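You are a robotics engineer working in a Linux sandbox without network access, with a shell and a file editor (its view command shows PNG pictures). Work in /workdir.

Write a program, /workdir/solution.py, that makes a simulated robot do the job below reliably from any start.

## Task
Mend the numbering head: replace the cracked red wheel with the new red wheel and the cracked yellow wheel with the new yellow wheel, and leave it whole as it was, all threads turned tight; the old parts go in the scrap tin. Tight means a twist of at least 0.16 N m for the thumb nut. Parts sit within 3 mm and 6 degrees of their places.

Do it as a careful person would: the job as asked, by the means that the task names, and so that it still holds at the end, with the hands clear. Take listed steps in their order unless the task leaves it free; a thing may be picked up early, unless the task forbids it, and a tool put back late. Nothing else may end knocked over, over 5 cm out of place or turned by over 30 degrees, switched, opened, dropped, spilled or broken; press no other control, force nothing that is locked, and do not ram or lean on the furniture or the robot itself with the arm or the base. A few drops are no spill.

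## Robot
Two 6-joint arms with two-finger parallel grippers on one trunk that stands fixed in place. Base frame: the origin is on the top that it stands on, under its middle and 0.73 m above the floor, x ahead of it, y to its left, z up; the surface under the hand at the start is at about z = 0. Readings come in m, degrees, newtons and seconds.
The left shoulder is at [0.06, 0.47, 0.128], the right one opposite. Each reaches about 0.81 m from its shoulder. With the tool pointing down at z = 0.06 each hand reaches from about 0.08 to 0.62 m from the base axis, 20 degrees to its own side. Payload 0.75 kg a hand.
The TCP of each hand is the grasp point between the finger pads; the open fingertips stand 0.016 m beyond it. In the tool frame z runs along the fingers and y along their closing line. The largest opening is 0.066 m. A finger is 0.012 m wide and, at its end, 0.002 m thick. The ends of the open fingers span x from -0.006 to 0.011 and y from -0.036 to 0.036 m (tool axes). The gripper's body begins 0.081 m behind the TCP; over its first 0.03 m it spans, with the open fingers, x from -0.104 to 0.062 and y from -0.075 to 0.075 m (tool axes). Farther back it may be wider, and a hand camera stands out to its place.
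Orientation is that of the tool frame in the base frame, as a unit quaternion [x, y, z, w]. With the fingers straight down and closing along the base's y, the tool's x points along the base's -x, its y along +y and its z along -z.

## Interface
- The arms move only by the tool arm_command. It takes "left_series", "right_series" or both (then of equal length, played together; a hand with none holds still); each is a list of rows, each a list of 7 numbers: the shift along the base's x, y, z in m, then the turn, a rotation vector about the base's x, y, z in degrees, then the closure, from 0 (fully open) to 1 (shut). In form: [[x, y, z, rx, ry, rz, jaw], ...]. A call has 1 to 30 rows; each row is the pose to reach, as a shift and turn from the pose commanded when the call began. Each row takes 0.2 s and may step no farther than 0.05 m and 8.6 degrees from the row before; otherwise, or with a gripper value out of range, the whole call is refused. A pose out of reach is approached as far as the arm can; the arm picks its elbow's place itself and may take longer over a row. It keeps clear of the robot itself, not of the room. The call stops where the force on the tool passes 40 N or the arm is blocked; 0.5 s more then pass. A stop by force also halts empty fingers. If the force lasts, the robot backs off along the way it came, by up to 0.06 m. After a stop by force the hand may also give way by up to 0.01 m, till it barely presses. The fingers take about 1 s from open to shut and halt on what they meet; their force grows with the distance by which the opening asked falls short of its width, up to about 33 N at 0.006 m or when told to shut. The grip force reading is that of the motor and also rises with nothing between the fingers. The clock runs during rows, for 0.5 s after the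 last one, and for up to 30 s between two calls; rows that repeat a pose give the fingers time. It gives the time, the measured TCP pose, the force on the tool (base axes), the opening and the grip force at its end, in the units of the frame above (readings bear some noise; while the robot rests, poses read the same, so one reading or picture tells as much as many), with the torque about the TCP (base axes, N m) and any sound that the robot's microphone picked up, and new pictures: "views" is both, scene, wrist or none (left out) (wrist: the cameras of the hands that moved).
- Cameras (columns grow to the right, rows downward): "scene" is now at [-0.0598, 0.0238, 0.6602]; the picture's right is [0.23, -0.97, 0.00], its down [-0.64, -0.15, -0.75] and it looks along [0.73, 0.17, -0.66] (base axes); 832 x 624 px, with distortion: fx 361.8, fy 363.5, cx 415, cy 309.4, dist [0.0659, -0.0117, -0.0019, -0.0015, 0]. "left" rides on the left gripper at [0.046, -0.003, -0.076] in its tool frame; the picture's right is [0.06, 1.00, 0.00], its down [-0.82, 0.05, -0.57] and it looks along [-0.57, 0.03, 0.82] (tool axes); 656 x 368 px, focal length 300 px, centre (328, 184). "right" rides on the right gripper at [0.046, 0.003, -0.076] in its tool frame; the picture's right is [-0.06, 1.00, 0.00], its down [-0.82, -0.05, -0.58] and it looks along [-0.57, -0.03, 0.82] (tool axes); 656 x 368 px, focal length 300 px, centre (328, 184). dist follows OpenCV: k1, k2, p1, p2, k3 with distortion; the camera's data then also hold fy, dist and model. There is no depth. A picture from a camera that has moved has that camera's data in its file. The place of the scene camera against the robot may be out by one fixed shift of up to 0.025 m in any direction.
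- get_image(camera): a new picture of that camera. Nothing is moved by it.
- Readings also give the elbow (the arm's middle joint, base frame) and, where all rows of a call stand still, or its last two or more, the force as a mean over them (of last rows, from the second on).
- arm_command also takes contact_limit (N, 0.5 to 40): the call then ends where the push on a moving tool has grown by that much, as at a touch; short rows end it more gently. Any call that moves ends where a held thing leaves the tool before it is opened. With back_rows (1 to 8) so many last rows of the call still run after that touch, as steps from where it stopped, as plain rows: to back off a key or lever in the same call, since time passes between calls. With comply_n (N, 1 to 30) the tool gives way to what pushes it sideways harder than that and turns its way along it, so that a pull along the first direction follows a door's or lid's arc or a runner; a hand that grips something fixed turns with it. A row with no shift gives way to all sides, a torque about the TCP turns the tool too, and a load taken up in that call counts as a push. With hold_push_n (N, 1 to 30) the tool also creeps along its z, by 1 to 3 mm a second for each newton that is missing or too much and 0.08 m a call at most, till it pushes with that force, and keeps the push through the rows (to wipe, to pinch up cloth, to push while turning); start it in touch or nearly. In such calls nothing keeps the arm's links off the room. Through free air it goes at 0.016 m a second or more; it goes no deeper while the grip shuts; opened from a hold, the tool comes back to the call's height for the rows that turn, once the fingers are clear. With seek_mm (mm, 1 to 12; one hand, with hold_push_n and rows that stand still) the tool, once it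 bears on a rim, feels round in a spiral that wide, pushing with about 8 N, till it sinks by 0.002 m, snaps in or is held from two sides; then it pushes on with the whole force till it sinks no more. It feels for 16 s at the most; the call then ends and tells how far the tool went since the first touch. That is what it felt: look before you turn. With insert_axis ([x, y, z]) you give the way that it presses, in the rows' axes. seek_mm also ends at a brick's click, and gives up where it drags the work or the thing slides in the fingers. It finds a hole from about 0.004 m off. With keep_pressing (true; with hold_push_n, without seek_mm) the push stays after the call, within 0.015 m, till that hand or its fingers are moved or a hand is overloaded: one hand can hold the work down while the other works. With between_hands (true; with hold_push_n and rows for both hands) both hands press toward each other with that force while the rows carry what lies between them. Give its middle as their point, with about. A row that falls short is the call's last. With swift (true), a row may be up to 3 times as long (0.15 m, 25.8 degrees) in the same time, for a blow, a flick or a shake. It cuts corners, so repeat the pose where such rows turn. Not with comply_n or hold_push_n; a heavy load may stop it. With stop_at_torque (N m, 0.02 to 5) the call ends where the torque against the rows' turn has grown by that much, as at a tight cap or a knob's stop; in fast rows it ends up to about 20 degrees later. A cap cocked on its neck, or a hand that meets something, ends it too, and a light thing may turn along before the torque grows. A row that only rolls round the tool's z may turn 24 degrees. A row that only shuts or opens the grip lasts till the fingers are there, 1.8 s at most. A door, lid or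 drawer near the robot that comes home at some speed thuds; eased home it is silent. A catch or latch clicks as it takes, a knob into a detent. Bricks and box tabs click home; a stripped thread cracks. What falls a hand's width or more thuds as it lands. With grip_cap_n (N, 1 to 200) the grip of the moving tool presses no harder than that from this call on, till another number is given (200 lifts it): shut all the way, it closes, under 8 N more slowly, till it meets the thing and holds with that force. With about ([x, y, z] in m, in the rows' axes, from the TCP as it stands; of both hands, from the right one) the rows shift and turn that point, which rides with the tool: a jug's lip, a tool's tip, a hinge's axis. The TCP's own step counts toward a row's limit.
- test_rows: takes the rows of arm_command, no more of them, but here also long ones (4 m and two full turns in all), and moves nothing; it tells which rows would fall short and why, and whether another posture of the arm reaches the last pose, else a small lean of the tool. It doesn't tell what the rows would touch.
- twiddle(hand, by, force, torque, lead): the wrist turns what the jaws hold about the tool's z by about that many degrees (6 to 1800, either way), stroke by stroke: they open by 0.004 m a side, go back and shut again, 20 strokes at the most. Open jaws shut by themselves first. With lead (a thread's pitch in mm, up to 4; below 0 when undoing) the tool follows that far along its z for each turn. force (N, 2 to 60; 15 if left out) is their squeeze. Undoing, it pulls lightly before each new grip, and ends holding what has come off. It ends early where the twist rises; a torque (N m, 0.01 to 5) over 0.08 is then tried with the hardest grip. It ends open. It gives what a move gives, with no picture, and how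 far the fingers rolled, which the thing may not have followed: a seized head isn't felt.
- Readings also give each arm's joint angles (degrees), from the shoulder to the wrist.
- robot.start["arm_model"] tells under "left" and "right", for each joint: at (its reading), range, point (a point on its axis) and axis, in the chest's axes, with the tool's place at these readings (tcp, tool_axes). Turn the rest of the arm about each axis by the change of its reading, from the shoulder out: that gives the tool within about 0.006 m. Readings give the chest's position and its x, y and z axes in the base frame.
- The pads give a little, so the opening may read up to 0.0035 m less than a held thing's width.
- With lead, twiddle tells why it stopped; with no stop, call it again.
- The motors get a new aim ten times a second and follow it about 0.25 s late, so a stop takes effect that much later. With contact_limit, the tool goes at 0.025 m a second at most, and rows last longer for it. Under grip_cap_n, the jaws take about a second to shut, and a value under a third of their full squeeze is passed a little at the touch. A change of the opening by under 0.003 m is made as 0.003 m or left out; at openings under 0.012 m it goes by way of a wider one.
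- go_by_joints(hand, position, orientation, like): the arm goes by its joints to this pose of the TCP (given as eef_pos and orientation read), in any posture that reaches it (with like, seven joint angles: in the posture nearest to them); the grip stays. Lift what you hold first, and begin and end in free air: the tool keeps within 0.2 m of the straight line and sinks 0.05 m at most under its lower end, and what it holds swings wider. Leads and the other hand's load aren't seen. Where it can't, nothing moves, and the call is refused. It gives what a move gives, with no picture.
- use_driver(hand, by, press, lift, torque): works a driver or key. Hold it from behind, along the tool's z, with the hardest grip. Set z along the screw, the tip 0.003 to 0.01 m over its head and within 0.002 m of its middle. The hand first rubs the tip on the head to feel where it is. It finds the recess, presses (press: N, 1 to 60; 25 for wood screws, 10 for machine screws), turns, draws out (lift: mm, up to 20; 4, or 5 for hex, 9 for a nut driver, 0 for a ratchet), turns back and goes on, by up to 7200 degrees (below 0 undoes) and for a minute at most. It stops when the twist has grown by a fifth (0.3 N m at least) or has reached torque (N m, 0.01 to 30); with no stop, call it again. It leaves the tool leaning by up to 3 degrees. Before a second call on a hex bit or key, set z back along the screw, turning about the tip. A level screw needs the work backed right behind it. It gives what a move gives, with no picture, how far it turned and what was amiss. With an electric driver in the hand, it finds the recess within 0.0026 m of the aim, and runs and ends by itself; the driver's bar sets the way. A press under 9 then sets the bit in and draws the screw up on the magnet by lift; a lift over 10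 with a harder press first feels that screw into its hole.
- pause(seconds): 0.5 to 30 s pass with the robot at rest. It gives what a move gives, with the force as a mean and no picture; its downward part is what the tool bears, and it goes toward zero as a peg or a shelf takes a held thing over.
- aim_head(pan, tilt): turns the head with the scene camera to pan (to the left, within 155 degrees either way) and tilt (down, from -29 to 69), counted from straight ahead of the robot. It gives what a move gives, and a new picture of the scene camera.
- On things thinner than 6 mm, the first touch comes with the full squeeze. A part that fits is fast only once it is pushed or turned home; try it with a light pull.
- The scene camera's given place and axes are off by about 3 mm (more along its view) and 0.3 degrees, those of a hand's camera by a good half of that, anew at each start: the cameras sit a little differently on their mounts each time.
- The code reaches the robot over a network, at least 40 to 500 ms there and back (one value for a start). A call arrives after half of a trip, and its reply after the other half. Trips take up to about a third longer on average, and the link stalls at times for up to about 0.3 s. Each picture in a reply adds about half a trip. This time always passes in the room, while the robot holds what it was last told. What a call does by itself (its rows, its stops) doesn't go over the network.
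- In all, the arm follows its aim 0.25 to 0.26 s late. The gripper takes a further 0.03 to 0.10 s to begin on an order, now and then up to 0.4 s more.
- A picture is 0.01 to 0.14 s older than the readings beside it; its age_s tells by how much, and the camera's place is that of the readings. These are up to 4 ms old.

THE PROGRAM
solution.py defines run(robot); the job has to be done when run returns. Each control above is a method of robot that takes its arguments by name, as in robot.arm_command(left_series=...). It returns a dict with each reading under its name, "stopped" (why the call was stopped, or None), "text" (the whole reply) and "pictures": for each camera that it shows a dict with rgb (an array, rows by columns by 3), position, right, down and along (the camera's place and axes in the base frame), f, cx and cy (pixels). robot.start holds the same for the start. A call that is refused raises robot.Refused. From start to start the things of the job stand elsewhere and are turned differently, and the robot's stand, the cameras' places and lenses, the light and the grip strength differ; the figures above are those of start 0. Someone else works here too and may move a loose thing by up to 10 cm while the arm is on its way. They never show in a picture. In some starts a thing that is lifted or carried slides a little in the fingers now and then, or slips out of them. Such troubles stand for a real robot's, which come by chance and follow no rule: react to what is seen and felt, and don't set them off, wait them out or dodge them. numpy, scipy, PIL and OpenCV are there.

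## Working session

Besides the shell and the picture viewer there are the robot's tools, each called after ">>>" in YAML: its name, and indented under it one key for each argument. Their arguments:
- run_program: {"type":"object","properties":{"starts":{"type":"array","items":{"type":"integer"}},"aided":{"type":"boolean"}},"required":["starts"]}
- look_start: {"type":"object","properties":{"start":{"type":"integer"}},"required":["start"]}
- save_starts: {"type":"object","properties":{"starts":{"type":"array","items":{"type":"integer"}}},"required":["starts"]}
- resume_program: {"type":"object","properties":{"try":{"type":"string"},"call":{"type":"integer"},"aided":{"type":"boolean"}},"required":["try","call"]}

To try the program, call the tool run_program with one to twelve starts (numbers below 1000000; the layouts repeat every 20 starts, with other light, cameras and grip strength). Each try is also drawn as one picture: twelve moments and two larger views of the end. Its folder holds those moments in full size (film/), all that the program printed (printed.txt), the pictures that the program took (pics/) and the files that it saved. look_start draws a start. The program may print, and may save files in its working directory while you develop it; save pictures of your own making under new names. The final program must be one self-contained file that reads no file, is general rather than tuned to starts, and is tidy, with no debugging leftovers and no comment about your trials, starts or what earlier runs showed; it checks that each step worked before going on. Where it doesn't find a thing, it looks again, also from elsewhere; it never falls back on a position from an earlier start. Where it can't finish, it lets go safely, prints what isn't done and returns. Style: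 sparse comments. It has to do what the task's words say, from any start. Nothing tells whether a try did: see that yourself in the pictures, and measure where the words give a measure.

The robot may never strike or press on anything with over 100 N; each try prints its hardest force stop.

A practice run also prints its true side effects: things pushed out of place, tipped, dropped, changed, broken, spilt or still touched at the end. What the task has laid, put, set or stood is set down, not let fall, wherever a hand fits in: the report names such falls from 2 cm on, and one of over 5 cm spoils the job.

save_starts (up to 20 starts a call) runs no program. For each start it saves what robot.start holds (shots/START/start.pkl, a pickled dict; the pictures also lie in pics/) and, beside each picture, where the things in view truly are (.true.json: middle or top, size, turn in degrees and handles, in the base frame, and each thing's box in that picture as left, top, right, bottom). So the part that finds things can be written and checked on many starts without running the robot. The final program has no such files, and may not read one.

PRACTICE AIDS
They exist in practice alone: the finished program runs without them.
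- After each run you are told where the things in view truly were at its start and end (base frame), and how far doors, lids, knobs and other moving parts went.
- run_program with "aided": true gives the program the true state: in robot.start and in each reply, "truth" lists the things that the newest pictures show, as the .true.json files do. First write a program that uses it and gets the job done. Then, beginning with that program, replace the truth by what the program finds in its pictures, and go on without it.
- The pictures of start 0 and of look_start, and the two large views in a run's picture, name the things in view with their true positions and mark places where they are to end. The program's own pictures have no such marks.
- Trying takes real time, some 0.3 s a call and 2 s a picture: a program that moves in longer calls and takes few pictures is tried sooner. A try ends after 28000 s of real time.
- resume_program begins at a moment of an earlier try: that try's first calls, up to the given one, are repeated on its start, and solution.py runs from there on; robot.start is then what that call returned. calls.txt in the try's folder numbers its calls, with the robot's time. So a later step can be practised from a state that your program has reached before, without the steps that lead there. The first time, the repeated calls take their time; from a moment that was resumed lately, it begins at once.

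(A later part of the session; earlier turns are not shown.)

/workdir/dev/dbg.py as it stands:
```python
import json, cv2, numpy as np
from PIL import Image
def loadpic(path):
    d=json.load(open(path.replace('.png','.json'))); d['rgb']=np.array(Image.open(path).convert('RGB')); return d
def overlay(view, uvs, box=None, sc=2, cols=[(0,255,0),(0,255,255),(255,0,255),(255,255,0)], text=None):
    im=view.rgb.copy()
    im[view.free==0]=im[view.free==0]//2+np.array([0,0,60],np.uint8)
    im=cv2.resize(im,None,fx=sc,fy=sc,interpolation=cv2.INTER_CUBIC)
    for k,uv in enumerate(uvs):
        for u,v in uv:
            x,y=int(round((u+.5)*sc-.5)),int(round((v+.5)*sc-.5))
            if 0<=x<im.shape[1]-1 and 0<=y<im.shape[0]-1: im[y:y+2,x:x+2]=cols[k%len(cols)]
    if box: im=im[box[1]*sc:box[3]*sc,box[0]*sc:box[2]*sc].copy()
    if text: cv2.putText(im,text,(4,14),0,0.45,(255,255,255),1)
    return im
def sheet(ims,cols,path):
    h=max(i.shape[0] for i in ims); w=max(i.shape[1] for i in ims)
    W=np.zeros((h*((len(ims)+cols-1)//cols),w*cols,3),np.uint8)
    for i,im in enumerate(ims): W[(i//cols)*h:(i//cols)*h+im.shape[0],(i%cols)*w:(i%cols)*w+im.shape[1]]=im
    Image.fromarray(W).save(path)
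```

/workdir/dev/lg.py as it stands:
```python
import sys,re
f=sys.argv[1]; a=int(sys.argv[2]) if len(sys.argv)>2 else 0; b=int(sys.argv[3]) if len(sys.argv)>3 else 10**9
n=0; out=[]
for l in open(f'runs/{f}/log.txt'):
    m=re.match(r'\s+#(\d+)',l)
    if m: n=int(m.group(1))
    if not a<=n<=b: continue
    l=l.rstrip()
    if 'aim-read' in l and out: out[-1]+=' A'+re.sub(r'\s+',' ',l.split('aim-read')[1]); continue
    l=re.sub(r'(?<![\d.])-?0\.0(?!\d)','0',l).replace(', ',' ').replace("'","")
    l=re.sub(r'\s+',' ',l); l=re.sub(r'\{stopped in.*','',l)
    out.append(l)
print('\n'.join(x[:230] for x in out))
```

```bash
cd /workdir && python dev/lg.py 046_start158 385 530 | cut -c1-220
```

```text
 #385 444 L (2r [0 0 43.0 0 0 0]) > p [303.7 12.1 108.6] z [0.8 1.4] y78.4 F [-0.3 0.9 -1.5] T0.01 w58.5/0 A [ 0. -1.7 10.45] [-1.1 -0.59 -0.27]
 see 386 head q0.71 [305.2 10.7 14.9 -0.1 -0.1 -84.2]
 head [305.0 10.4 14.9 0 0 -84.2] skew [-1.36 1.43 -0.01]
 see 386 blue wheel q0.71 [305.3 10.3 70.8 -0.1 0.2 -83.5]
 on shaft blue wheel 58.347 0.72 0.282
===== put on the yellow wheel
 #387 446 L (3r [0 0 79.3 0 0 0]) > p [304.9 10.5 200.6] z [1.5 -0.1] y78.4 F [-1.9 2.3 -1.1] T0.04 w65.5/0 A [-1.2 -0.1 -2.3] [ 0.37 0.16 -0.25]
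 #388 448 L (8r [104.7 296.5 -20.7 -1.7 -0.1 39.3]) > p [410.6 303.5 180.8] z [1.5 -0.1] y117.4 F [1.9 -1.4 0] T0.02 w65.5/0 A [-2.21 3.38 -3.24] [-0.32 0.01 0.02]
 places yellow wheel [(0.9 [395.6 326.7]) (0.13 [347.0 364.7]) (0.07 [409.8 301.9]) (0.06 [326.9 362.3])]
 around 0.053
 see 389 yellow wheel q0.79 [395.3 326.5 17.3 1.4 -1.5 28.7]
 #390 450 L (3r [0 0 0 1.5 -0.4 -57.4]) > p [408.5 304.5 180.2] z [0.4 -1.2] y60.3 F [-0.5 -0.6 -0.3] T0.05 w65.5/0 A [-0.11 2.38 -2.64] [ 0.77 -1.09 -0.22]
 #391 451 L (3r [-58.2 -56.0 -0.3 1.8 -1.4 -0.2]) > p [352.7 252.1 179.5] z [1.6 0.8] y59.7 F [1.7 -1.6 -0.1] T0.02 w65.5/0 A [-2.47 -1.2 -2.28] [ 0.56 -1.32 0.02]
 #392 452 L (3r [-2.4 -3.6 -87.2 -0.6 -0.3 0.3]) > p [350.0 249.9 100.1] z [3.2 -0.3] y60.1 F [1.2 -0.7 1.0] T-0.07 w65.5/0 A [ -2.13 -2.59 -10.13] [ 1.07 -0.07 0. ]
 see 393 yellow wheel q0.77 [391.2 327.8 13.1 -0.2 -1.1 28.7]
 digits 0.808 0.224
 grip [0 0 162.0] room 0.004
 grip [0 0 162.0] room 0.004
 grip [18.6 6.1 18.0] room 0.013
 grip [18.6 6.1 -162.0] room 0.013
== grasp yellow wheel left [0 0 19.5 0 0 162.0]
 #394 454 L (3r [0 0 87.8 0 0 0]) > p [349.4 250.4 175.7] z [2.0 0.6] y60.5 F [-0.1 -1.0 -1.4] T-0.01 w58.5/0 A [-1.53 -3.09 2.02] [ 0.18 -1.26 -0.48]
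 #395 456 L (10r [0 0 0 13.1 3.2 -229.4]) > p [350.5 247.5 180.9] z [3.1 2.9] y-169.0 F [2.3 -1.9 1.0] T0.04 w58.5/0 A [-2.63 -0.19 -3.18] [-2.09 -0.2 -0.82]
 #396 457 L (3r [45.0 78.8 -1.0 -2.7 1.1 -0.3]) > p [392.6 325.2 178.9] z [1.9 0.2] y-169.9 F [2.4 -0.8 1.2] T0.00 w58.5/0 A [ 0.26 0.91 -2.22] [-2.09 -0.23 -0.13]
 #397 459 L (4r [2.5 0.9 -87.5 0.4 0.1 0.6]) > p [395.1 324.5 102.0] z [2.7 -0.1] y-170.1 F [0.4 -0.4 0.6] T-0.04 w58.5/0 A [ 0.21 2.54 -12.87] [-1.41 0.55 0.65]
 #398 459 L (1r [0.3 1.5 -14.5 0.6 0.7 0.8]) > p [395.7 325.4 87.5] z [1.8 0.4] y-169.1 F [0.6 0.4 0.8] T-0.02 w58.5/0 A [ -0.06 3.17 -12.86] [-1.24 0.35 0.37]
 see 399 yellow wheel q0.75 [396.2 328.1 14.9 0.1 0.3 28.4]
 crack 0
 #400 461 L (2r [0.4 2.3 -33.4 0.3 0 -0.4]) > p [394.6 326.1 53.5] z [1.9 0.5] y-169.3 F [0.1 0 0.5] T0.01 w58.5/0 A [ 1.49 4.82 -12.25] [-1.12 0.42 0.21]
 see 401 yellow wheel q0.79 [395.8 327.8 13.5 0.4 0.9 28.5]
 crack 0
 #402 462 L (1r [1.0 1.5 -18.5 0.1 0.1 -0.2]) > p [396.0 328.5 35.3] z [1.9 0.5] y-169.1 F [-0.6 -0.5 0.7] T0.03 w58.5/0 A [ 1.13 3.94 -12.54] [-0.97 0.48 -0.18]
 #403 463 L (2r [0 0 0 0 0 0]) > p [395.3 329.9 34.0] z [1.9 1.0] y-169.3 F [0.3 -0.4 1.4] T0.01 w39.6/25 {grip_cap_n: 28} A [ 1.83 2.54 -11.24] [-1.43 0.43 0.06]
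 taken [-0.1 0 -20.5 -0.1 0 -162.0]
== put aside yellow wheel
 #404 465 L (6r [0 0 153.9 0 0 0]) > p [395.4 331.6 175.2] z [0.1 1.7] y-169.3 F [0 -0.7 -1.0] T0.03 w39.6/26 A [1.73 0.84 1.42] [-2.18 -1.36 0.05]
 #405 467 L (6r [-44.8 -234.6 4.7 -0.6 -1.2 -25.7]) > p [354.3 122.7 185.2] z [2.3 0.1] y167.5 F [-2.1 2.1 -1.4] T-0.01 w8.9/0 stopped in row 6 (left hand): the held thing left the tool; the commanded pose is now the mea
TROUBLE the yellow wheel slipped from the fingers
===== put on the yellow wheel
 #406 468 L (2r [0 0 0 0 0 0]) > p [354.6 122.7 185.3] z [2.3 0.1] y167.5 F [-0.5 1.1 -0.3] T0.02 w0/26 A [-0.3 0. -0.1] [0. 0. 0.]
 #407 469 L (1r [0 0 0 0 0 0]) > p [353.4 123.5 185.2] z [2.1 0.3] y167.5 F [-0.6 0.4 -0.1] T-0.03 w51.4/0 A [ 0.9 -0.8 0. ] [-0.25 -0.2 -0.01]
===== find the yellow wheel
 #408 470 L (1r [25.6 -6.2 -5.3 -0.6 0.2 0]) > p [375.8 117.0 181.3] z [2.3 0] y167.6 F [-2.7 2.5 -1.3] T0.00 w65.9/0 A [ 4.11 -0.5 -1.44] [-0.44 0.14 -0.08]
 places yellow wheel [(0.84 [375.6 199.7]) (0.13 [297.4 135.5]) (0.04 [394.3 177.6]) (0.03 [399.0 218.4])]
 around 0
 see 409 yellow wheel q0.79 [375.3 199.0 16.9 1.4 -1.8 20.8]
 #410 472 L (3r [24.5 79.9 -1.4 -0.4 0.3 7.5]) > p [403.5 194.8 176.9] z [1.6 -0.2] y175.0 F [2.3 -2.5 0.2] T0.06 w65.9/0 A [0.86 1.56 1.51] [-0.43 -0.29 0.07]
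 places yellow wheel [(0.9 [380.0 199.0]) (0.17 [302.1 131.5]) (0.05 [406.8 210.6]) (0.04 [398.6 179.2])]
 around 0.133
 see 411 yellow wheel q0.74 [381.1 199.4 19.9 1.7 0.2 21.0]
===== put on the yellow wheel
 places yellow wheel [(0.92 [381.1 201.7]) (0.16 [304.3 132.9]) (0.04 [409.8 210.8]) (0.03 [400.6 179.9])]
 around 0.011
 see 412 yellow wheel q0.75 [382.6 201.2 19.8 1.3 -0.3 20.6]
 #413 476 L (5r [0 0 0 -3.1 1.0 95.0]) > p [403.8 199.2 179.7] z [1.7 1.2] y-90.2 F [-1.0 2.5 -0.7] T-0.01 w65.9/0 A [ 0.56 -2.84 -1.29] [-1.84 -0.18 0.21]
 #414 477 L (3r [-21.2 92.0 0.2 -1.0 -0.3 0.2]) > p [384.1 286.2 179.9] z [1.7 0.2] y-89.8 F [1.7 -2.0 0.6] T0.01 w65.9/0 A [-0.96 2.12 -1.33] [-1.89 -0.45 0.05]
 #415 478 L (3r [-1.5 5.0 -85.1 0.2 -0.2 -0.2]) > p [380.9 294.3 101.5] z [2.6 -0.3] y-89.8 F [-0.6 0.5 0.5] T-0.02 w65.9/0 A [ 0.71 -1.02 -8.01] [-1.09 0.23 -0.1 ]
 see 416 yellow wheel q0.73 [384.6 201.2 11.2 -1.3 0.6 20.7]
 digits 0.832 0.252
 grip [0 0 162.0] room 0.035
 grip [0 0 -162.0] room 0.021
 grip [0 -19.6 -90.0] room 0.023
 grip [11.5 15.9 -126.0] room 0.024
== grasp yellow wheel left [0 0 19.5 0 0 162.0]
 #417 479 L (3r [0 0 86.4 0 0 0]) > p [380.6 296.0 172.1] z [1.1 1.0] y-89.7 F [-0.2 -0.1 -1.5] T0.01 w58.1/0 A [ 1.01 -2.72 7.75] [-2.38 -1.23 -0.27]
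 #418 481 L (4r [0 0 0 3.6 -2.2 -87.6]) > p [381.6 291.5 179.0] z [2.1 -1.4] y-177.1 F [2.8 -1.3 0.6] T0.02 w58.1/0 A [0.01 1.78 0.85] [ 0.04 -0.27 -0.44]
 #419 482 L (3r [1.1 -90.4 0.9 1.9 0.2 -0.2]) > p [381.2 204.0 181.9] z [2.3 0.5] y-178.1 F [-2.2 1.0 -1.3] T-0.04 w58.1/0 A [ 1.52 -1.09 -1.19] [0.01 0.11 0.25]
 #420 483 L (4r [1.3 -2.4 -87.9 -0.3 0.3 0.6]) > p [383.9 200.7 98.6] z [2.8 -0.1] y-177.4 F [0 0.2 1.5] T-0.01 w58.1/0 A [ 0.11 -0.23 -5.84] [0.26 0.85 0.17]
 see 421 yellow wheel q0.74 [378.1 200.7 10.5 2.2 -1.6 20.0]
 crack 0
 #422 484 L (2r [-4.7 -0.1 -48.1 0.2 0.7 -0.5]) > p [378.3 203.4 50.7] z [1.8 0] y-177.4 F [0 -0.2 0.7] T0.05 w58.1/0 A [ 0.99 -3.06 -6.02] [ 0.34 0.6 -0.33]
 see 423 yellow wheel q0.81 [380.1 200.9 13.7 0.3 0.7 20.8]
 crack 0.001
 #424 485 L (1r [1.6 -2.0 -15.7 0.1 -0.1 0.1]) > p [381.1 200.6 35.8] z [1.9 -0.1] y-177.5 F [-0.9 -0.5 1.1] T-0.01 w58.1/0 A [-0.23 -2.29 -6.82] [ 0.52 0.6 -0.11]
 #425 486 L (1r [-0.8 0.3 -1.5 0.2 0 0.2]) > p [380.8 201.9 33.9] z [2.1 0.2] y-177.4 F [0.6 0.5 1.2] T0.00 w58.1/0 A [-0.72 -3.25 -6.47] [ 0.45 0.69 -0.02]
 #426 488 L (2r [0 0 0 0 0 0]) > p [380.1 201.6 33.2] z [2.1 0.1] y-177.1 F [0.5 0.3 2.5] T0.05 w39.6/26 {grip_cap_n: 28} A [-0.02 -2.95 -5.77] [ 0.56 0.7 -0.25]
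 taken [0 0 -19.5 -0.1 0 -162.0]
== bring yellow wheel
 #427 490 L (6r [0 0 154.7 0 0 0]) > p [379.9 202.1 174.7] z [0.8 1.4] y-177.0 F [-0.7 0.5 -0.9] T-0.01 w39.6/26 A [ 0.18 -3.45 7.39] [-0.78 -0.59 -0.38]
 #428 493 L (12r [0 0 0 -6.1 -2.7 254.7]) > p [379.0 195.8 183.7] z [-0.6 0.7] y76.5 F [0.7 -0.2 -0.1] T-0.01 w39.6/25 A [ 1.08 2.85 -1.61] [-0.12 -1.94 0.9 ]
 #429 494 L (6r [-161.9 -166.3 -3.8 -0.7 -2.5 1.2]) > p [216.3 33.8 177.1] z [2.4 0.2] y78.5 F [-0.4 2.6 -1.6] T-0.03 w39.6/26 A [ 1.86 -1.4 1.14] [-0.24 -1.51 0.22]
 held [1.7 0 -21.2 -0.1 0.1 -162.2] loose q0.74 [1.9 -0.2 -21.5 -1.0 1.1 -162.3]
 see 430 held yellow wheel q0.73 [216.9 35.8 155.9 -0.7 -1.2 -83.7]
 see 430 head q0.73 [305.0 15.1 14.7 0.1 0.1 -83.7]
 #431 496 L (3r [88.4 -25.0 2.8 -1.1 0.7 -0.6]) > p [303.5 8.1 180.7] z [1.7 -0.5] y78.4 F [-2.1 4.0 -2.2] T0.03 w39.6/26 A [ 3.08 -0.65 0.3 ] [-0.72 -1.42 -0.22]
 #432 497 L (1r [1.0 0.6 -21.6 -0.2 0 -0.4]) > p [303.8 5.6 153.5] z [1.6 -0.7] y77.7 F [0.4 -3.2 0.1] T0.01 w39.6/26 A [3.81 2.48 5.93] [-0.8 -1.61 0.13]
 #433 498 L (1r [0.8 2.8 0 -0.1 -0.2 0.2]) > p [305.4 8.4 150.4] z [1.3 -0.4] y77.7 F [1.3 -4.0 0.6] T0.04 w39.6/26 A [2.98 2.43 9.03] [-1.15 -1.99 0.36]
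 held [1.4 0 -20.7 0.1 0 -161.9] loose q0.74 [1.0 0.1 -20.3 1.3 -0.2 -161.8]
 see 434 held yellow wheel q0.73 [305.5 9.8 129.7 0.6 -0.2 -84.2]
 #435 498 L (1r [-0.6 0.6 -6.1 -0.2 -0.5 0]) > p [306.0 9.0 144.4] z [1.7 -0.5] y77.7 F [1.9 -4.4 -0.1] T-0.05 w39.6/26 A [1.83 2.41 8.97] [-1.18 -2.08 0.35]
 #436 499 L (1r [-1.1 0.1 -0.4 0 -0.2 0]) > p [305.6 9.7 143.0] z [1.8 -0.4] y77.7 F [2.3 -3.7 0.7] T-0.02 w39.6/26 A [1.17 1.78 9.99] [-1.38 -2.21 0.32]
 #437 500 L (1r [-0.7 -0.5 0 -0.2 -0.1 0]) > p [305.6 9.7 143.0] z [1.8 -0.4] y77.7 F [2.5 -4.8 1.0] T0.01 w39.6/26 A [0.44 1.25 9.99] [-1.57 -2.35 0.31]
 #438 501 L (1r [-0.5 -0.4 -4.0 -0.1 -0.1 0]) > p [305.8 10.1 140.4] z [2.0 -0.9] y77.7 F [1.1 -4.0 -0.1] T0.01 w39.6/26 A [-0.27 0.47 8.59] [-1.16 -2.16 0.31]
 rel [-0.8 1.2 104.9 -0.3 -0.1 0] level 109.32 seat 72.0
 #439 502 L (1r [-0.6 -0.6 -4.0 0.2 0.1 0]) > p [305.6 10.0 137.9] z [2.2 -1.1] y77.7 F [1.8 -4.2 1.5] T0.00 w39.6/26 A [-0.7 -0.04 7.09] [-0.74 -1.88 0.31]
 rel [-0.6 1.0 102.4 -0.6 -0.3 0] level 106.709 seat 72.0
 #440 502 L (1r [0 0 -4.0 0.3 0.2 0]) > p [305.9 9.8 137.9] z [2.2 -1.2] y78.0 F [0.8 -2.4 2.7] T-0.03 w39.6/26 A [-1. 0.16 3.09] [-0.37 -1.82 -0.01]
 rel [-0.4 1.3 102.4 -0.7 -0.2 0.3] level 106.707 seat 72.0
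 #441 503 L (1r [0 0 -4.0 0.3 0.1 -0.2]) > p [305.8 9.9 137.9] z [2.2 -1.2] y78.0 F [1.3 -1.2 2.4] T-0.01 w39.6/26 A [-0.9 0.06 -0.91] [-0.05 -1.7 -0.18]
 rel [-0.5 1.2 102.4 -0.7 -0.2 0.3] level 106.707 seat 72.0
 #442 504 L (1r [0 0 -4.0 0.3 0.1 -0.2]) > p [305.8 9.9 137.8] z [2.2 -1.2] y78.0 F [0.2 -1.7 5.2] T0.06 w39.6/26 A [-0.9 0.06 -4.81] [ 0.28 -1.58 -0.35]
 rel [-0.5 1.2 102.3 -0.7 -0.2 0.3] level 106.603 seat 72.0
 #443 505 L (1r [0 0 -4.0 0.3 0.1 -0.2]) > p [305.8 9.9 137.8] z [2.4 -1.3] y78.0 F [-0.5 0.7 10.6] T0.03 w39.6/26 A [-0.9 0.06 -8.81] [ 0.71 -1.23 -0.52]
 rel [-0.4 1.3 102.3 -0.8 -0.4 0.3] level 106.602 seat 72.0
 #444 510 L (4r [0 0 0 0 0 0]) > p [303.7 10.2 127.2] z [3.4 -2.0] y77.7 F [0.4 -0.8 6.2] T-0.02 w39.6/25 {hold_push_n: 6 seek_mm: 3} stopped in row 4 (left hand): it sank and bears again or is held from two sides; the c
 #445 511 L (1r [0 0 -4.0 0.7 0.7 0]) > p [303.4 9.9 127.2] z [3.0 -1.6] y77.6 F [0.3 1.6 0] T0.00 w39.6/26 A [ 0.3 0.3 -4. ] [0.26 0.37 0.08]
 rel [-0.6 -0.9 91.7 -1.1 -1.0 -0.1] level 95.553 seat 72.0
 #446 512 L (1r [0 0 -4.0 0.5 0.6 0]) > p [303.4 9.8 127.1] z [2.8 -1.4] y77.6 F [0.4 1.1 2.3] T0.01 w39.6/26 A [ 0.3 0.4 -7.9] [0.64 0.69 0.12]
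 rel [-0.5 -1.0 91.6 -1.0 -0.8 -0.1] level 95.448 seat 72.0
 #447 513 L (1r [0 0 -4.0 0.4 0.4 0]) > p [303.5 9.8 127.1] z [2.5 -1.5] y77.8 F [-1.6 2.5 7.0] T0.00 w39.6/26 A [ 0.2 0.4 -11.9] [ 1.13 0.87 -0.08]
 rel [-0.5 -1.0 91.5 -1.0 -0.5 0.2] level 95.445 seat 72.0
 #448 516 L (4r [0 0 0 0 0 0]) > p [304.3 8.9 103.1] z [1.8 -1.0] y77.9 F [-0.6 2.3 4.3] T0.01 w39.6/25 {hold_push_n: 6 seek_mm: 3} stopped in row 4 (left hand): it sank and bears again or is held from two sides; the com
 #449 517 L (1r [0 0 -2.0 0.2 0 -0.1]) > p [304.3 8.9 103.1] z [1.9 -0.9] y77.8 F [-0.5 -0.9 4.9] T0.02 w39.6/26 A [ 0. 0. -2.] [ 0.15 0.06 -0.04]
 rel [0.3 -0.5 67.6 -0.4 0 0.2] level 70.431 seat 72.0
 #450 518 L (1r [0 0 0 0 0 0]) > p [303.8 9.9 102.8] z [1.8 -0.8] y77.8 F [-0.4 1.0 1.4] T0.02 w58.5/0 A [ 0.5 -1. -1.7] [-0.03 -0.09 -0.04]
 #451 519 L (2r [0 0 43.0 0 0 0]) > p [303.7 10.4 137.7] z [1.5 0.2] y78.0 F [-1.3 1.6 -1.1] T0.03 w58.5/0 A [ 0.6 -1.5 6.4] [-0.96 -0.4 -0.22]
 see 452 head q0.70 [305.0 10.2 15.6 -0.1 0.1 -84.1]
 head [304.8 10.4 15.6 0 0 -84.1] skew [-1.4 1.52 -0.01]
 see 452 yellow wheel q0.76 [304.9 10.2 85.3 0.1 -0.4 -84.2]
 on shaft yellow wheel 72.66 -0.097 0.26
===== put on the end plate
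 #453 520 L (2r [0 0 50.9 0 0 0]) > p [303.3 10.0 197.8] z [1.8 -1.1] y77.7 F [-2.1 3.7 -1.5] T0.06 w65.5/0 A [ 1. -1.1 -2.77] [ 0.29 -0.12 0.12]
 #454 522 L (5r [-97.0 143.2 -17.2 0.4 -0.2 -0.2]) > p [209.3 151.0 184.1] z [2.1 -0.4] y77.5 F [1.7 -1.9 0.5] T-0.02 w65.5/0 A [-1.95 1.1 -6.24] [-0.01 0.01 0.08]
 places end plate [(0.49 [210.6 177.6]) (0.39 [211.8 148.0]) (0.36 [194.0 161.0]) (0.28 [227.2 161.0])]
 see 455 end plate q0.76 [210.2 178.3 13.9 0.4 -2.0 -89.1]
 grip [0 0 0] room 0.035
 grip [0 0 180.0] room 0.035
 grip [-19.6 0 180.0] room 0.03
 grip [19.6 0 180.0] room 0.032
== grasp end plate left [5.8 0 18.5 0 0 0]
 #456 526 L (8r [0 0 0 6.0 -1.2 -166.4]) > p [208.3 154.2 182.3] z [0.6 2.0] y-87.9 F [-0.5 3.0 -0.9] T0.00 w61.4/0 A [-0.95 -2.1 -4.44] [-2.33 -1.44 -1.12]
 #457 527 L (1r [2.0 18.1 -1.7 -2.7 -1.3 -1.2]) > p [207.9 166.4 181.2] z [1.8 -0.5] y-90.2 F [1.9 -2.3 0.6] T0.01 w61.4/0 A [ 1.47 3.85 -5.02] [-2.68 -1.54 -0.02]
 #458 528 L (4r [2.1 5.1 -93.9 -0.3 -0.1 0.9]) > p [208.9 172.5 92.7] z [2.4 -1.9] y-89.8 F [0.5 -0.2 0.5] T-0.09 w61.4/0 A [ 2.52 2.81 -10.39] [-1.53 -1.1 0.52]
 see 459 end plate q0.82 [210.9 177.5 13.1 -0.3 -0.8 -89.5]
 #460 530 L (2r [1.8 -0.7 -41.0 0.9 0.4 0.2]) > p [210.6 171.2 51.9] z [2.1 -1.1] y-89.8 F [0.5 -0.8 -0.1] T0.02 w61.4/0 A [ 2.58 3.38 -10.54] [-1.31 -0.99 0.81]
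 see 461 end plate q0.80 [211.2 177.1 11.5 -0.1 0.5 -89.8]
 #462 530 L (1r [0.5 0.1 -19.9 0.3 0.1 0]) > p [211.5 171.2 32.5] z [1.7 -0.6] y-89.4 F [0 -1.1 0.2] T0.00 w61.4/0 A [ 2.18 3.52 -10.99] [-1.52 -1.27 0.37]
 #463 532 L (2r [0 0 0 0 0 0]) > p [211.6 171.2 31.2] z [1.7 -0.6] y-89.4 F [-0.1 -0.7 2.3] T0.07 w44.0/26 {grip_cap_n: 28} A [ 2.08 3.52 -9.69] [-1.52 -1.27 0.37]
 taken [-5.9 0 -19.7 -0.2 0 0]
== bring end plate
 #464 534 L (6r [0 0 157.4 0 0 0]) > p [211.7 175.3 177.0] z [1.1 1.3] y-88.9 F [-0.3 0 -1.4] T0.00 w44.0/26 A [ 1.98 -0.58 1.94] [-3.37 -1.86 -0.16]
 #465 536 L (5r [4.2 -180.0 3.6 -2.0 -0.8 4.7]) > p [219.8 0.1 183.9] z [2.2 -1.1] y-84.6 F [-0.6 2.6 -1.7] T-0.01 w44.0/26 A [-1.94 -5.38 -1.34] [-2.66 -1.8 0.34]
 held [-6.7 0 -18.9 -0.2 0 -0.5] loose q0.76 [-6.7 0 -19.1 -1.1 -0.2 -0.4]
 see 466 held end plate q0.73 [219.3 6.7 165.0 -0.4 0.3 -85.0]
 see 466 head q0.72 [303.1 14.3 12.8 0.3 -0.2 -83.7]
 #467 537 L (3r [85.8 3.6 -3.3 0.3 0.5 0.9]) > p [303.6 -1.7 179.7] z [2.1 -0.6] y-83.1 F [-1.8 3.6 -2.2] T0.00 w44.0/26 A [ 0.01 0.02 -0.41] [-2.78 -1.6 -0.2 ]
 #468 538 L (1r [1.7 4.6 -22.2 0.1 0.1 -0.5]) > p [305.7 -0.6 147.9] z [1.5 0.1] y-83.7 F [2.9 -4.1 -0.4] T0.04 w44.0/26 A [-0.42 3.5 9.24] [-3.4 -2.06 -0.08]
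 #469 539 L (1r [-0.1 3.7 0 -0.5 -0.4 0]) > p [304.9 2.9 148.1] z [1.7 -0.3] y-83.8 F [1.5 -4.3 -0.5] T-0.01 w44.0/26 A [0.25 3.66 9.04] [-3.5 -2.2 0.11]
 held [-6.9 0.1 -18.7 -0.4 0 -0.6] loose q0.78 [-5.2 0.1 -21.4 -3.1 0.1 -0.6]
 see 470 held end plate q0.75 [304.2 9.9 129.5 0.2 0 -84.4]
 #471 540 L (1r [0.5 0.4 -5.1 0 -0.2 0.3]) > p [306.3 3.9 142.9] z [1.9 -0.5] y-83.8 F [1.2 -4.4 0.6] T-0.02 w44.0/26 A [-0.67 3.08 9.14] [-3.36 -2.2 0.35]
 #472 541 L (1r [-0.7 -0.4 -0.2 0.1 0 0.3]) > p [306.7 4.2 142.7] z [2.0 -0.4] y-83.7 F [2.7 -4.6 0] T-0.05 w44.0/26 A [-1.78 2.35 9.18] [-3.32 -2.16 0.44]
 #473 542 L (1r [-1.1 -0.7 0 0 0 0.1]) > p [306.6 4.8 142.6] z [1.9 -0.3] y-83.3 F [0.6 -1.9 -1.1] T-0.02 w44.0/26 A [-2.73 1.07 9.28] [-3.33 -2.22 0.14]
 #474 542 L (1r [-0.7 -0.8 -4.0 0 0 -0.1]) > p [306.9 4.7 140.5] z [2.0 -0.4] y-83.2 F [2.1 -3.8 0] T-0.01 w44.0/26 A [-3.71 0.33 7.38] [-3.26 -2.15 -0.08]
 rel [-1.1 1.5 106.2 -0.1 0 0.4] level 110.761 seat 85.3
 #475 543 L (1r [-0.9 -0.8 -4.0 0 0 -0.2]) > p [307.1 3.9 138.4] z [2.1 -0.6] y-83.1 F [1.5 -3.6 -0.1] T-0.04 w44.0/26 A [-4.78 0.35 5.48] [-2.99 -2.03 -0.33]
 rel [-0.2 1.7 104.1 -0.3 -0.1 0.4] level 108.541 seat 85.3
 #476 544 L (1r [-1.0 -0.3 -4.0 0.2 0.1 -0.2]) > p [307.0 4.3 136.1] z [2.2 -0.8] y-83.1 F [1.4 -2.9 2.6] T-0.01 w44.0/26 A [-5.66 -0.36 3.78] [-2.6 -1.86 -0.54]
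 rel [-0.6 1.6 101.8 -0.6 -0.2 0.4] level 106.112 seat 85.3
 #477 545 L (1r [0 0 -4.0 0.3 0.1 -0.2]) > p [307.0 4.3 136.1] z [2.2 -0.8] y-83.1 F [2.2 -2.0 4.5] T0.03 w44.0/26 A [-5.66 -0.36 -0.22] [-2.33 -1.74 -0.76]
 rel [-0.6 1.6 101.8 -0.6 -0.2 0.4] level 106.112 seat 85.3
 #478 545 L (1r [0 0 -4.0 0.3 0.1 -0.2]) > p [306.9 4.3 136.1] z [2.2 -0.9] y-83.3 F [1.1 -0.5 5.0] T0.03 w44.0/26 A [-5.56 -0.36 -4.22] [-1.99 -1.53 -0.82]
 rel [-0.5 1.6 101.8 -0.6 -0.3 0.3] level 106.101 seat 85.3
 #479 546 L (1r [0 0 -4.0 0.3 0.2 -0.1]) > p [306.8 4.3 136.1] z [2.5 -1.0] y-83.4 F [0.1 0.5 7.1] T0.02 w44.0/26 A [-5.46 -0.36 -8.22] [-1.62 -1.11 -0.79]
 rel [-0.5 1.6 101.8 -0.7 -0.5 0.1] level 106.09 seat 85.3
 #480 550 L (4r [0 0 0 0 0 0]) > p [304.6 3.9 114.6] z [2.1 -0.5] y-83.8 F [-0.2 1.3 4.2] T0.02 w44.0/26 {hold_push_n: 6 seek_mm: 3} stopped in row 4 (left hand): it sank and bears again or is held from two sides; the co
 #481 551 L (1r [0 0 -2.0 0.1 0.1 0.1]) > p [304.6 4.0 114.6] z [2.1 -0.7] y-83.8 F [0.7 -0.1 2.2] T-0.02 w44.0/26 A [ 0. -0.1 -2. ] [0.26 0.12 0.15]
 rel [-0.6 -0.7 80.3 -0.4 -0.2 -0.3] level 83.717 seat 85.3
 #482 552 L (1r [0 0 -2.0 0.2 0.1 0.1]) > p [304.6 4.0 114.5] z [2.1 -0.7] y-83.7 F [-0.6 1.7 4.4] T-0.07 w44.0/26 A [ 0. -0.1 -3.9] [0.44 0.23 0.14]
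 rel [-0.6 -0.7 80.2 -0.4 -0.2 -0.1] level 83.613 seat 85.3
 #483 553 L (1r [0 0 -2.0 0.2 0.1 0.1]) > p [304.7 3.9 114.5] z [2.1 -0.7] y-83.7 F [0.2 1.3 7.4] T-0.04 w44.0/26 A [-0.1 0. -5.9] [0.63 0.35 0.21]
 rel [-0.5 -0.6 80.2 -0.4 -0.2 -0.1] level 83.613 seat 85.3
 #484 554 L (1r [0 0 0 0 0 0]) > p [305.1 3.6 111.5] z [2.2 -0.8] y-83.7 F [0.4 -0.3 2.4] T-0.01 w62.2/0 A [-0.5 0.3 -2.9] [0.7 0.43 0.21]
 #485 555 L (2r [0 0 43.0 0 0 0]) > p [304.3 5.1 151.4] z [2.0 0] y-83.4 F [-2.1 2.4 -0.6] T-0.02 w62.2/0 A [ 0.3 -1.2 0.2] [-0.01 0.15 -0.13]
 see 486 head q0.78 [303.6 10.2 15.1 0.3 0.3 -83.8]
 head [304.4 10.9 15.1 0 0 -83.8] skew [-1.08 1.62 -0. ]
 see 486 end plate q0.80 [304.3 10.9 97.0 0 0 -84.0]
 on shaft end plate 85.378 -0.131 0.03
===== tighten the thumb nut
 #487 556 L (2r [0 0 36.7 0 0 0]) > p [304.1 4.9 191.5] z [1.9 -0.3] y-83.2 F [-1.7 3.7 -1.9] T-0.03 w65.9/0 A [ 0.5 -1. -3.17] [ 0.24 0.08 -0.28]
 #488 557 L (4r [-15.7 156.9 -11.4 -0.9 0.3 7.3]) > p [287.9 158.5 180.2] z [1.6 -0.5] y-76.2 F [1.5 -2.3 -0.2] T0.00 w65.9/0 A [ 0.98 2.26 -3.24] [-0.17 0.02 -0. ]
 places thumb nut [(0.86 [295.6 141.0]) (0.13 [178.3 92.2]) (0.09 [173.7 129.4]) (0.05 [309.6 16.7])]
 around 0
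 see 489 thumb nut q0.85 [296.0 138.6 8.8 0.5 0.1 2.2]
 grip [0 0 -30.0] room 0.021
 grip [0 0 -30.0] room 0.021
 grip [4.1 -19.2 -78.0] room 0.052
 grip [18.6 6.1 -162.0] room 0.021
== grasp thumb nut left [0 0 21.5 0 0 -30.0]
 #490 559 L (3r [0 0 0 -1.3 0.6 48.4]) > p [289.3 163.2 180.2] z [2.4 0.5] y-28.1 F [-0.5 0.5 -0.8] T-0.05 w39.2/0 A [-0.42 -2.44 -3.24] [-1.2 0.77 0.33]
 #491 560 L (1r [6.7 -24.6 -0.1 -1.1 0.5 0.3]) > p [295.5 140.9 182.0] z [2.0 -0.9] y-27.4 F [-1.1 1.4 0] T-0.01 w39.2/0 A [ 0.1 -4.69 -5.11] [-0.99 0.96 -0.03]
 #492 562 L (4r [0.4 -1.9 -96.6 0.1 0.2 -0.3]) > p [297.9 135.5 91.0] z [2.3 -1.6] y-27.4 F [0.1 -0.7 1.1] T-0.01 w39.2/0 A [ -1.85 -1.2 -10.72] [-0.07 1.43 -0.32]
 see 493 thumb nut q0.81 [294.6 138.0 9.9 -0.3 -0.3 1.8]
 collar -0.348
 #494 563 L (2r [-2.8 2.1 -39.5 0.8 0.4 -0.6]) > p [295.4 137.7 51.1] z [1.9 -0.8] y-27.9 F [1.3 0.5 1.4] T0.00 w39.2/0 A [ -2.16 -1.34 -10.33] [-0.05 1.46 -0.48]
 see 495 thumb nut q0.78 [294.2 138.4 10.9 1.1 -0.7 2.6]
 collar -0.378
 #496 564 L (1r [-0.9 0.5 -16.8 0.1 0.1 0.4]) > p [293.4 137.6 34.5] z [2.0 -0.6] y-28.1 F [0.4 -0.6 1.1] T-0.01 w39.2/0 A [ -1.08 -0.74 -10.52] [-0.18 1.61 0.15]
 #497 565 L (2r [0 0 0 0 0 0]) > p [293.1 137.5 33.7] z [1.8 -0.7] y-28.0 F [0.1 0.5 1.2] T0.03 w25.5/34 {grip_cap_n: 40} A [-0.78 -0.64 -9.72] [-0.1 1.47 0.04]
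 taken [0.7 0 -22.8 0 0 30.0]
== bring thumb nut
 #498 567 L (6r [0 0 154.4 0 0 0]) > p [291.1 141.7 173.0] z [0.9 1.1] y-27.5 F [-0.5 -0.8 -0.8] T0.02 w25.5/33 A [ 1.22 -4.84 5.41] [-1.88 0.49 -0.44]
 #499 568 L (5r [0 0 0 -0.7 1.5 106.6]) > p [289.8 137.2 183.1] z [-0.8 2.0] y77.5 F [-0.9 1.3 -1.7] T-0.02 w25.5/33 A [ 2.52 -0.34 -4.69] [-2.83 -1.13 1.12]
 #500 570 L (4r [-73.9 -109.9 -3.0 -2.8 -2.6 1.5]) > p [214.0 30.8 178.9] z [1.8 -0.2] y79.7 F [-1.6 1.2 -1.1] T0.00 w25.5/33 A [ 4.38 -3.8 -3.46] [-3.28 -1.14 0.35]
 held [1.0 0 -23.0 0.1 0 -162.5] loose q0.80 [0.6 -0.1 -22.7 1.4 0.3 -162.6]
 see 501 held thumb nut q0.78 [214.3 32.2 155.9 -0.3 -0.8 -82.8]
 see 501 head q0.73 [304.4 15.1 13.7 0.1 -0.2 -85.0]
 #502 571 L (3r [90.1 -20.9 1.2 -0.8 0.3 -1.0]) > p [308.4 4.5 177.1] z [1.9 -0.9] y79.4 F [-2.0 3.2 -1.1] T0.01 w25.5/33 A [ 0.1 1.57 -0.42] [-3.44 -0.72 -0.41]
 #503 572 L (1r [-3.6 4.6 -16.2 0.1 0.2 -0.7]) > p [304.9 5.9 152.0] z [0.9 -0.6] y78.2 F [2.1 -4.1 0.2] T0.03 w25.5/33 A [-0.05 4.74 8.45] [-3.74 -1.49 0.19]
 #504 573 L (1r [-0.7 3.4 0 -0.2 -0.7 0.4]) > p [305.0 10.5 152.3] z [1.7 -0.5] y78.3 F [1.9 -4.9 -0.1] T-0.05 w25.5/33 A [-0.82 3.52 8.15] [-4.05 -1.36 0.44]
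 held [1.0 0 -22.9 0.1 0 -162.8] loose q0.80 [0.6 0 -22.7 1.1 -0.4 -162.0]
 see 505 held thumb nut q0.78 [305.3 11.6 129.4 0 -0.4 -84.5]
 #506 574 L (1r [-0.8 -0.5 -5.5 -0.3 0 0.5]) > p [304.9 10.7 146.6] z [1.8 -0.9] y79.0 F [1.9 -3.8 -0.9] T0.01 w25.5/33 A [-1.47 2.83 8.37] [-3.93 -1.35 0.26]
 #507 575 L (1r [-0.7 -0.7 -0.1 0 0 -0.1]) > p [304.9 10.7 146.7] z [1.8 -0.9] y79.0 F [1.4 -4.8 -0.3] T-0.05 w25.5/32 A [-2.14 2.17 8.2 ] [-3.89 -1.3 0.18]
 #508 575 L (1r [-0.7 -0.7 -0.2 0 0 -0.1]) > p [304.9 10.7 146.7] z [1.7 -1.0] y79.2 F [1.9 -4.0 -0.5] T-0.04 w25.5/33 A [-2.8 1.51 8.04] [-3.77 -1.34 -0.05]
 #509 576 L (1r [-0.5 -0.5 -4.0 0.1 0 -0.1]) > p [305.1 9.8 145.8] z [1.8 -1.2] y79.2 F [3.0 -3.0 0.6] T0.01 w25.5/33 A [-3.48 1.95 4.94] [-3.53 -1.21 -0.18]
 rel [0.4 1.0 107.7 -0.3 -0.1 0.3] level 112.331 seat 102.5
 #510 577 L (1r [-0.6 0.1 -4.0 0.2 0.1 -0.1]) > p [304.4 11.2 138.9] z [1.7 -0.8] y79.3 F [0.5 -3.4 -0.2] T0.01 w25.5/33 A [-3.37 0.63 7.84] [-3.72 -1.29 -0.4 ]
 rel [-1.3 0.4 100.9 0 0 0.3] level 105.143 seat 102.5
 #511 578 L (1r [0 0 -4.0 0 0 -0.2]) > p [304.3 10.7 135.7] z [1.8 -1.1] y79.3 F [2.1 -3.7 0.1] T0.03 w25.5/33 A [-3.27 1.13 7.04] [-3.49 -1.23 -0.57]
 rel [-0.7 0.3 97.6 -0.2 0 0.3] level 101.803 seat 102.5
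 #512 578 L (1r [0 0 -2.0 0.1 0 -0.2]) > p [304.6 10.3 134.1] z [1.8 -1.2] y79.2 F [2.2 -5.3 -0.2] T0.05 w25.5/32 A [-3.57 1.53 6.64] [-3.3 -1.13 -0.65]
 rel [-0.2 0.6 96.0 -0.3 -0.1 0.3] level 100.133 seat 102.5
 #513 579 L (1r [0 0 -2.0 0.2 0.1 -0.1]) > p [304.6 10.3 134.1] z [1.8 -1.2] y79.2 F [2.2 -3.6 0.5] T0.04 w25.5/33 A [-3.57 1.53 4.64] [-3.15 -1.07 -0.78]
 rel [-0.2 0.6 96.0 -0.3 -0.1 0.3] level 100.133 seat 102.5
 #514 580 L (1r [0 0 -2.0 0.2 0.1 -0.1]) > p [304.6 10.3 134.1] z [1.8 -1.2] y79.1 F [2.4 -1.1 0] T0.03 w25.5/33 A [-3.57 1.53 2.64] [-3.01 -1.01 -0.83]
 rel [-0.2 0.6 96.0 -0.3 -0.1 0.2] level 100.133 seat 102.5
 #515 581 L (1r [0 0 -2.0 0.1 0.1 -0.1]) > p [304.5 10.3 134.1] z [1.8 -1.2] y78.6 F [1.4 -2.8 -1.2] T0.08 w25.5/33 A [-3.47 1.53 0.64] [-2.87 -0.93 -0.35]
 rel [-0.2 0.5 96.0 -0.3 -0.1 -0.4] level 100.133 seat 102.5
 #516 582 L (1r [0 0 -2.0 0.1 0.1 0.2]) > p [304.5 10.3 134.1] z [1.8 -1.2] y78.6 F [2.6 -2.7 0.9] T0.00 w25.5/33 A [-3.47 1.53 -1.36] [-2.73 -0.88 -0.15]
 rel [-0.2 0.5 96.0 -0.3 -0.1 -0.4] level 100.133 seat 102.5
 #517 582 L (1r [0 0 -2.0 0.1 0.1 0.2]) > p [304.5 10.3 134.1] z [1.9 -1.2] y78.6 F [2.7 -2.5 5.6] T-0.06 w25.5/33 A [-3.47 1.53 -3.36] [-2.49 -0.75 0.04]
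 rel [-0.2 0.5 96.0 -0.4 -0.1 -0.4] level 100.132 seat 102.5
 #518 586 L (13r [0 0 0 13.8 -19.3 -295.6]) > p [305.8 10.8 131.9] z [1.0 -3.5] y143.1 F [0 0.5 5.9] T0.04 w25.2/33 {hold_push_n: 7 stop_at_torque: 0.12} A [-4.77 1.03 -1.16] [-0.22 -1.71 -1. ]
 started 97.849
 #519 587 L (1r [0 0 0 0 0 0]) > p [305.6 11.4 126.0] z [0.6 -2.8] y142.7 F [0 0 1.4] T0.01 w39.2/0 A [-4.57 0.43 4.74] [-0.96 -2.05 -0.54]
== screw
 #520 588 L (3r [0 0 62.1 0 0 0]) > p [305.5 12.2 184.5] z [0.4 -2.3] y142.4 F [-2.3 3.8 -1.0] T-0.01 w39.2/0 A [-4.47 -0.37 8.37] [-1.41 -2.26 -0.32]
== grasp thumb nut left [0 0 21.5 0 0 177.8]
 #521 591 L (14r [0 0 0 -14.5 20.3 310.5]) > p [300.8 8.8 184.6] z [1.4 -1.0] y92.8 F [-0.7 0.4 0.5] T-0.02 w39.2/0 A [0.23 3.03 8.27] [-2.75 -1.23 0.85]
 #522 592 L (1r [3.6 2.1 -4.5 0 -0.3 1.3]) > p [302.7 9.2 179.2] z [1.6 -0.8] y94.3 F [1.5 -1.8 0.1] T0.00 w39.2/0 A [1.88 4.72 9.2 ] [-2.82 -1.43 0.56]
 see 523 head q0.80 [306.4 11.5 14.5 -1.0 -0.2 -83.4]
 head [303.9 11.0 14.5 0 0 -83.4] skew [-1.76 1.85 -0.01]
 see 523 thumb nut q0.82 [304.4 11.3 109.7 0 0.1 -90.7]
 on shaft thumb nut 99.25 -0.252 0.573
 #524 593 L (2r [1.0 1.6 -28.5 0 -0.7 -0.1]) > p [304.8 11.2 142.6] z [1.7 -0.3] y94.5 F [1.2 -4.4 0.2] T-0.02 w39.2/0 A [ 0.79 4.28 17.29] [-3.29 -2.01 0.25]
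 see 525 head q0.74 [305.8 8.6 13.6 -0.7 1.5 -84.0]
 head [304.3 11.7 13.5 0 0 -84.0] skew [-1.73 3. 0.01]
 see 525 thumb nut q0.81 [304.8 11.4 110.0 0.1 0.2 -96.4]
 on shaft thumb nut 100.573 -0.351 0.608
 #526 594 L (1r [-0.4 0.4 -9.6 -1.2 -1.1 -0.8]) > p [305.4 13.1 134.5] z [2.8 -1.4] y94.4 F [2.6 -3.4 0.8] T0.03 w39.2/0 A [-0.25 2.82 15.8 ] [-3.53 -1.95 -0.54]
 #527 595 L (1r [-0.9 -1.2 -1.9 -0.4 -0.1 -0.8]) > p [305.5 12.7 132.9] z [2.9 -1.5] y93.5 F [1.1 -3.3 -0.2] T0.01 w39.2/0 A [-1.29 2.04 15.5 ] [-3.86 -1.94 -0.41]
 #528 596 L (1r [-1.0 -0.8 -0.4 -0.3 -0.1 0]) > p [305.2 11.8 130.7] z [2.8 -2.0] y93.3 F [1.8 -4.1 0.7] T0.02 w39.2/0 A [-2.02 2.09 17.31] [-3.61 -2.06 -0.24]
 #529 597 L (2r [0 0 0 0 0 0]) > p [304.7 11.6 130.7] z [2.8 -2.0] y93.3 F [2.0 -3.4 0.2] T0.04 w25.9/33 {grip_cap_n: 40} A [-1.52 2.29 17.31] [-3.61 -2.06 -0.24]
 taken [0.2 0 -20.7 -0.2 0 -177.8]
 #530 600 L (8r [0 0 0 0 0 0]) > p [304.6 11.7 130.6] z [3.2 -2.8] y93.2 F [0.8 -0.6 5.6] T-0.02 w25.9/33 {hold_push_n: 7} A [-1.42 2.19 17.41] [-2.82 -1.7 -0.06]
```

```bash
cd /workdir && ls runs | tail -15; ls runs/046_start158 runs/046_start158/film; ls runs/046_start158/pics | tail -50; cat dev/vs.py; cat runs/046_start158/*.txt | grep -v '^ *[0-9]' | tail -40 | cut -c1-300
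```

```text
043_start154
044_start149
045_start147
046_start155
046_start156
046_start157
046_start158
046_start159
046_start160
046_start161
046_start162
046_start163
046_start164
046_start165
046_start167
runs/046_start158:
calls.txt
film
film.png
log.txt
pics
printed.txt
solution.py
v

runs/046_start158/film:
00_0s.png
01_31s.png
02_55s.png
03_90s.png
04_131s.png
05_185s.png
06_230s.png
07_315s.png
08_437s.png
09_568s.png
10_631s.png
11_711s.png
474_left.json
474_left.png
478_left.json
478_left.png
497_left.json
497_left.png
500_left.json
500_left.png
504_left.json
504_left.png
506_left.json
506_left.png
511_left.json
511_left.png
516_left.json
516_left.png
532_left.json
532_left.png
535_left.json
535_left.png
539_left.json
539_left.png
541_left.json
541_left.png
548_left.json
548_left.png
552_left.json
552_left.png
570_left.json
570_left.png
572_left.json
572_left.png
584_left.json
584_left.png
586_left.json
586_left.png
598_left.json
598_left.png
600_left.json
600_left.png
611_left.json
611_left.png
613_left.json
613_left.png
624_left.json
624_left.png
626_left.json
626_left.png
638_left.json
638_left.png
import sys,pickle,cv2,numpy as np
sys.path.insert(0,'/workdir/dev')
from dbg import sheet
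def metas(run,n):
    f=open(f'/workdir/runs/{run}/v/{n:04d}.pkl','rb'); out=[]
    while True:
        try: out.append(pickle.load(f))
        except EOFError: return out
def draw(run,n,box=None,sc=2):
    im=cv2.imread(f'/workdir/runs/{run}/v/{n:04d}.png')[...,::-1]
    im=(255*(im/255)**0.75).astype(np.uint8)
    im=cv2.resize(im,None,fx=sc,fy=sc,interpolation=cv2.INTER_CUBIC)
    txt=f'{run} {n}'
    for k,m in enumerate(metas(run,n)):
        if 'q' in m: txt+=' q%.2f'%m['q']
        for u,v in m.get('uv',[]):
            x,y=int(round((u+.5)*sc-.5)),int(round((v+.5)*sc-.5))
            if 0<=x<im.shape[1]-1 and 0<=y<im.shape[0]-1: im[y:y+(2 if sc>1 else 1),x:x+(2 if sc>1 else 1)]=[(0,255,0),(0,255,255),(255,0,255),(255,255,0)][k%4]
    if box: im=im[int(box[1]*sc):int(box[3]*sc),int(box[0]*sc):int(box[2]*sc)].copy()
    cv2.putText(im,txt,(4,14),0,0.45,(255,255,255),1)
    return im
if __name__=='__main__':
    sc=float(sys.argv[1]); cols=int(sys.argv[2]); box=None if sys.argv[3]=='-' else list(map(int,sys.argv[3].split(',')))
    ims=[]
    for a in sys.argv[4:]:
        if a.isdigit(): ims.append(draw(run,int(a),box,sc))
        else: run=a
    sheet(ims,cols,'/workdir/pics/m.png')
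  see 574 thumb nut q0.81 [304.5, 10.8, 105.5, 0.1, 0.0, -83.9]
  on shaft thumb nut 93.962 0.265 0.3
  #575 689 L ('2r', [-1.2, 0.6, -32.8, 0.2, 0.1, 0.1]) > p [304.6, 10.8, 139.8] z [2.0, -0.2] y94.7 F [1.7, -2.9, 0.7] T-0.02 w38.9/0   
       aim-read [-5.26  7.89 88.7 ] [-3.33 -1.67  0.52]
  see 576 head q0.79 [304.6, 10.9, 14.0, 0.1, -0.1, -83.6]
    head [304.8, 10.7, 14.0, 0.0, 0.0, -83.6] skew [-1.78  1.8  -0.01]
  see 576 thumb nut q0.80 [304.8, 10.4, 105.8, 0.1, 0.6, -82.0]
  on shaft thumb nut 95.711 -0.392 0.272
  #577 690 L ('1r', [0.2, -0.1, -11.0, -0.4, -0.4, -1.0]) > p [304.5, 10.9, 128.8] z [2.0, -0.3] y94.3 F [1.9, -3.1, 0.6] T0.01 w38.9/0   
       aim-read [-4.95  7.67 88.75] [-3.76 -2.03 -0.04]
  #578 692 L ('2r', [0.0, 0.0, 0.0, 0.0, 0.0, 0.0]) > p [305.0, 11.0, 127.9] z [2.0, -0.3] y94.3 F [1.6, -3.7, 0.5] T0.03 w25.9/33 {'grip_cap_n': 40}  
       aim-read [-5.45  7.57 89.65] [-3.68 -1.94 -0.04]
  taken [-0.5, 0.0, -22.1, 0.5, 0.0, -177.6]
  #579 694 L ('8r', [0.0, 0.0, 0.0, 0.0, 0.0, 0.0]) > p [304.8, 11.2, 127.9] z [2.4, -1.3] y94.3 F [1.3, -1.6, 5.4] T0.05 w25.9/33 {'hold_push_n': 7}  
       aim-read [-5.25  7.37 89.65] [-2.73 -1.58 -0.02]
  #580 700 L ('27r', [0.0, 0.0, 0.0, 10.8, -10.9, -155.4]) > p [304.7, 10.3, 126.4] z [4.9, -4.5] y-61.5 F [-0.2, 0.7, 8.8] T0.04 w25.9/33 {'hold_push_n': 7, 'stop_at_torque': 0.12}  
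       aim-read [-5.15  8.27 91.15] [ 0.54  0.91 -0.35]
  #581 702 L ('27r', [0.0, 0.0, 0.0, 10.8, -10.9, -155.4]) > p [304.5, 10.3, 126.0] z [4.0, -5.1] y-89.7 F [1.5, -1.0, -0.5] T-0.14 w25.9/33 {'hold_push_n': 7, 'stop_at_torque': 0.12} stopped in row 6 (left hand): the torque grew by the amount asked; the commanded pose is now the measured one 
       aim-read [0. 0. 0.] [0. 0. 0.]
  #582 702 L ('2r', [0.0, 0.0, 0.0, 0.1, -0.2, -2.0]) > p [304.5, 10.3, 125.9] z [4.0, -5.1] y-90.2 F [-2.1, 3.6, 2.9] T0.26 w25.9/33 {'hold_push_n': 7}  
       aim-read [0.  0.  0.1] [ 0.12 -0.16 -1.5 ]
  #583 703 L ('2r', [0.0, 0.0, 0.0, 0.1, -0.2, -2.0]) > p [304.5, 10.3, 125.9] z [4.0, -5.2] y-92.5 F [-2.0, 3.6, 11.1] T0.31 w25.9/33 {'hold_push_n': 7}  
       aim-read [0.  0.  0.1] [ 0.18 -0.07 -1.15]
  #584 704 L ('2r', [0.0, 0.0, 0.0, 0.1, -0.2, -2.0]) > p [304.6, 10.4, 125.9] z [3.9, -5.2] y-94.1 F [-1.0, 2.9, 8.6] T0.28 w25.9/33 {'hold_push_n': 7}  
       aim-read [-0.1 -0.1  0.1] [ 0.26 -0.18 -1.52]
  #585 705 L ('1r', [0.0, 0.0, 0.0, 0.0, 0.0, 0.0]) > p [305.0, 9.5, 124.0] z [4.1, -5.4] y-95.0 F [-0.5, 1.3, 2.0] T0.03 w38.9/0   
       aim-read [-0.5  0.8  2. ] [ 0.4   0.02 -0.63]
  #586 706 L ('2r', [0.0, 0.0, 38.0, 0.0, 0.0, 0.0]) > p [304.2, 11.3, 151.0] z [3.5, -4.3] y-94.9 F [-0.8, 1.5, -1.6] T0.01 w38.9/0   
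       aim-read [ 0.3 -1.  13. ] [-0.76 -0.59 -0.81]
  see 587 head q0.77 [302.6, 9.2, 14.6, 1.3, 1.3, -83.7]
    head [305.5, 11.9, 14.6, 0.0, 0.0, -83.7] skew [-0.54  2.16  0.02]
  see 587 thumb nut q0.81 [305.2, 11.0, 105.5, 0.1, -0.5, -73.5]
  on shaft thumb nut 94.73 0.25 1.03
  #588 708 L ('1r', [0.0, 0.0, 0.0, 0.0, 0.0, 0.0]) > p [304.3, 10.9, 152.5] z [3.5, -4.4] y-94.9 F [-0.7, 1.1, -0.9] T0.02 w38.9/0   
       aim-read [ 0.2 -0.6 11.5] [-0.68 -0.51 -0.81]
  #589 708 L ('2r', [0.0, 0.0, 35.1, 0.0, 0.0, 0.0]) > p [304.4, 10.6, 189.9] z [3.8, -4.9] y-94.8 F [-2.3, 3.3, -1.7] T0.03 w38.9/0   
       aim-read [ 0.1  -0.3   9.22] [-0.17 -0.21 -0.88]
  #590 711 L ('12r', [-24.4, 459.5, 80.1, 0.0, 5.6, 61.9]) > p [281.0, 465.9, 277.6] z [1.9, -1.9] y-33.1 F [0.3, -1.0, -0.6] T0.05 w38.9/0   
       aim-read [-0.9   3.9   1.62] [ 0.27  0.17 -0.53]
REAL 1563.995 CPU 34.052 01:45:40
```

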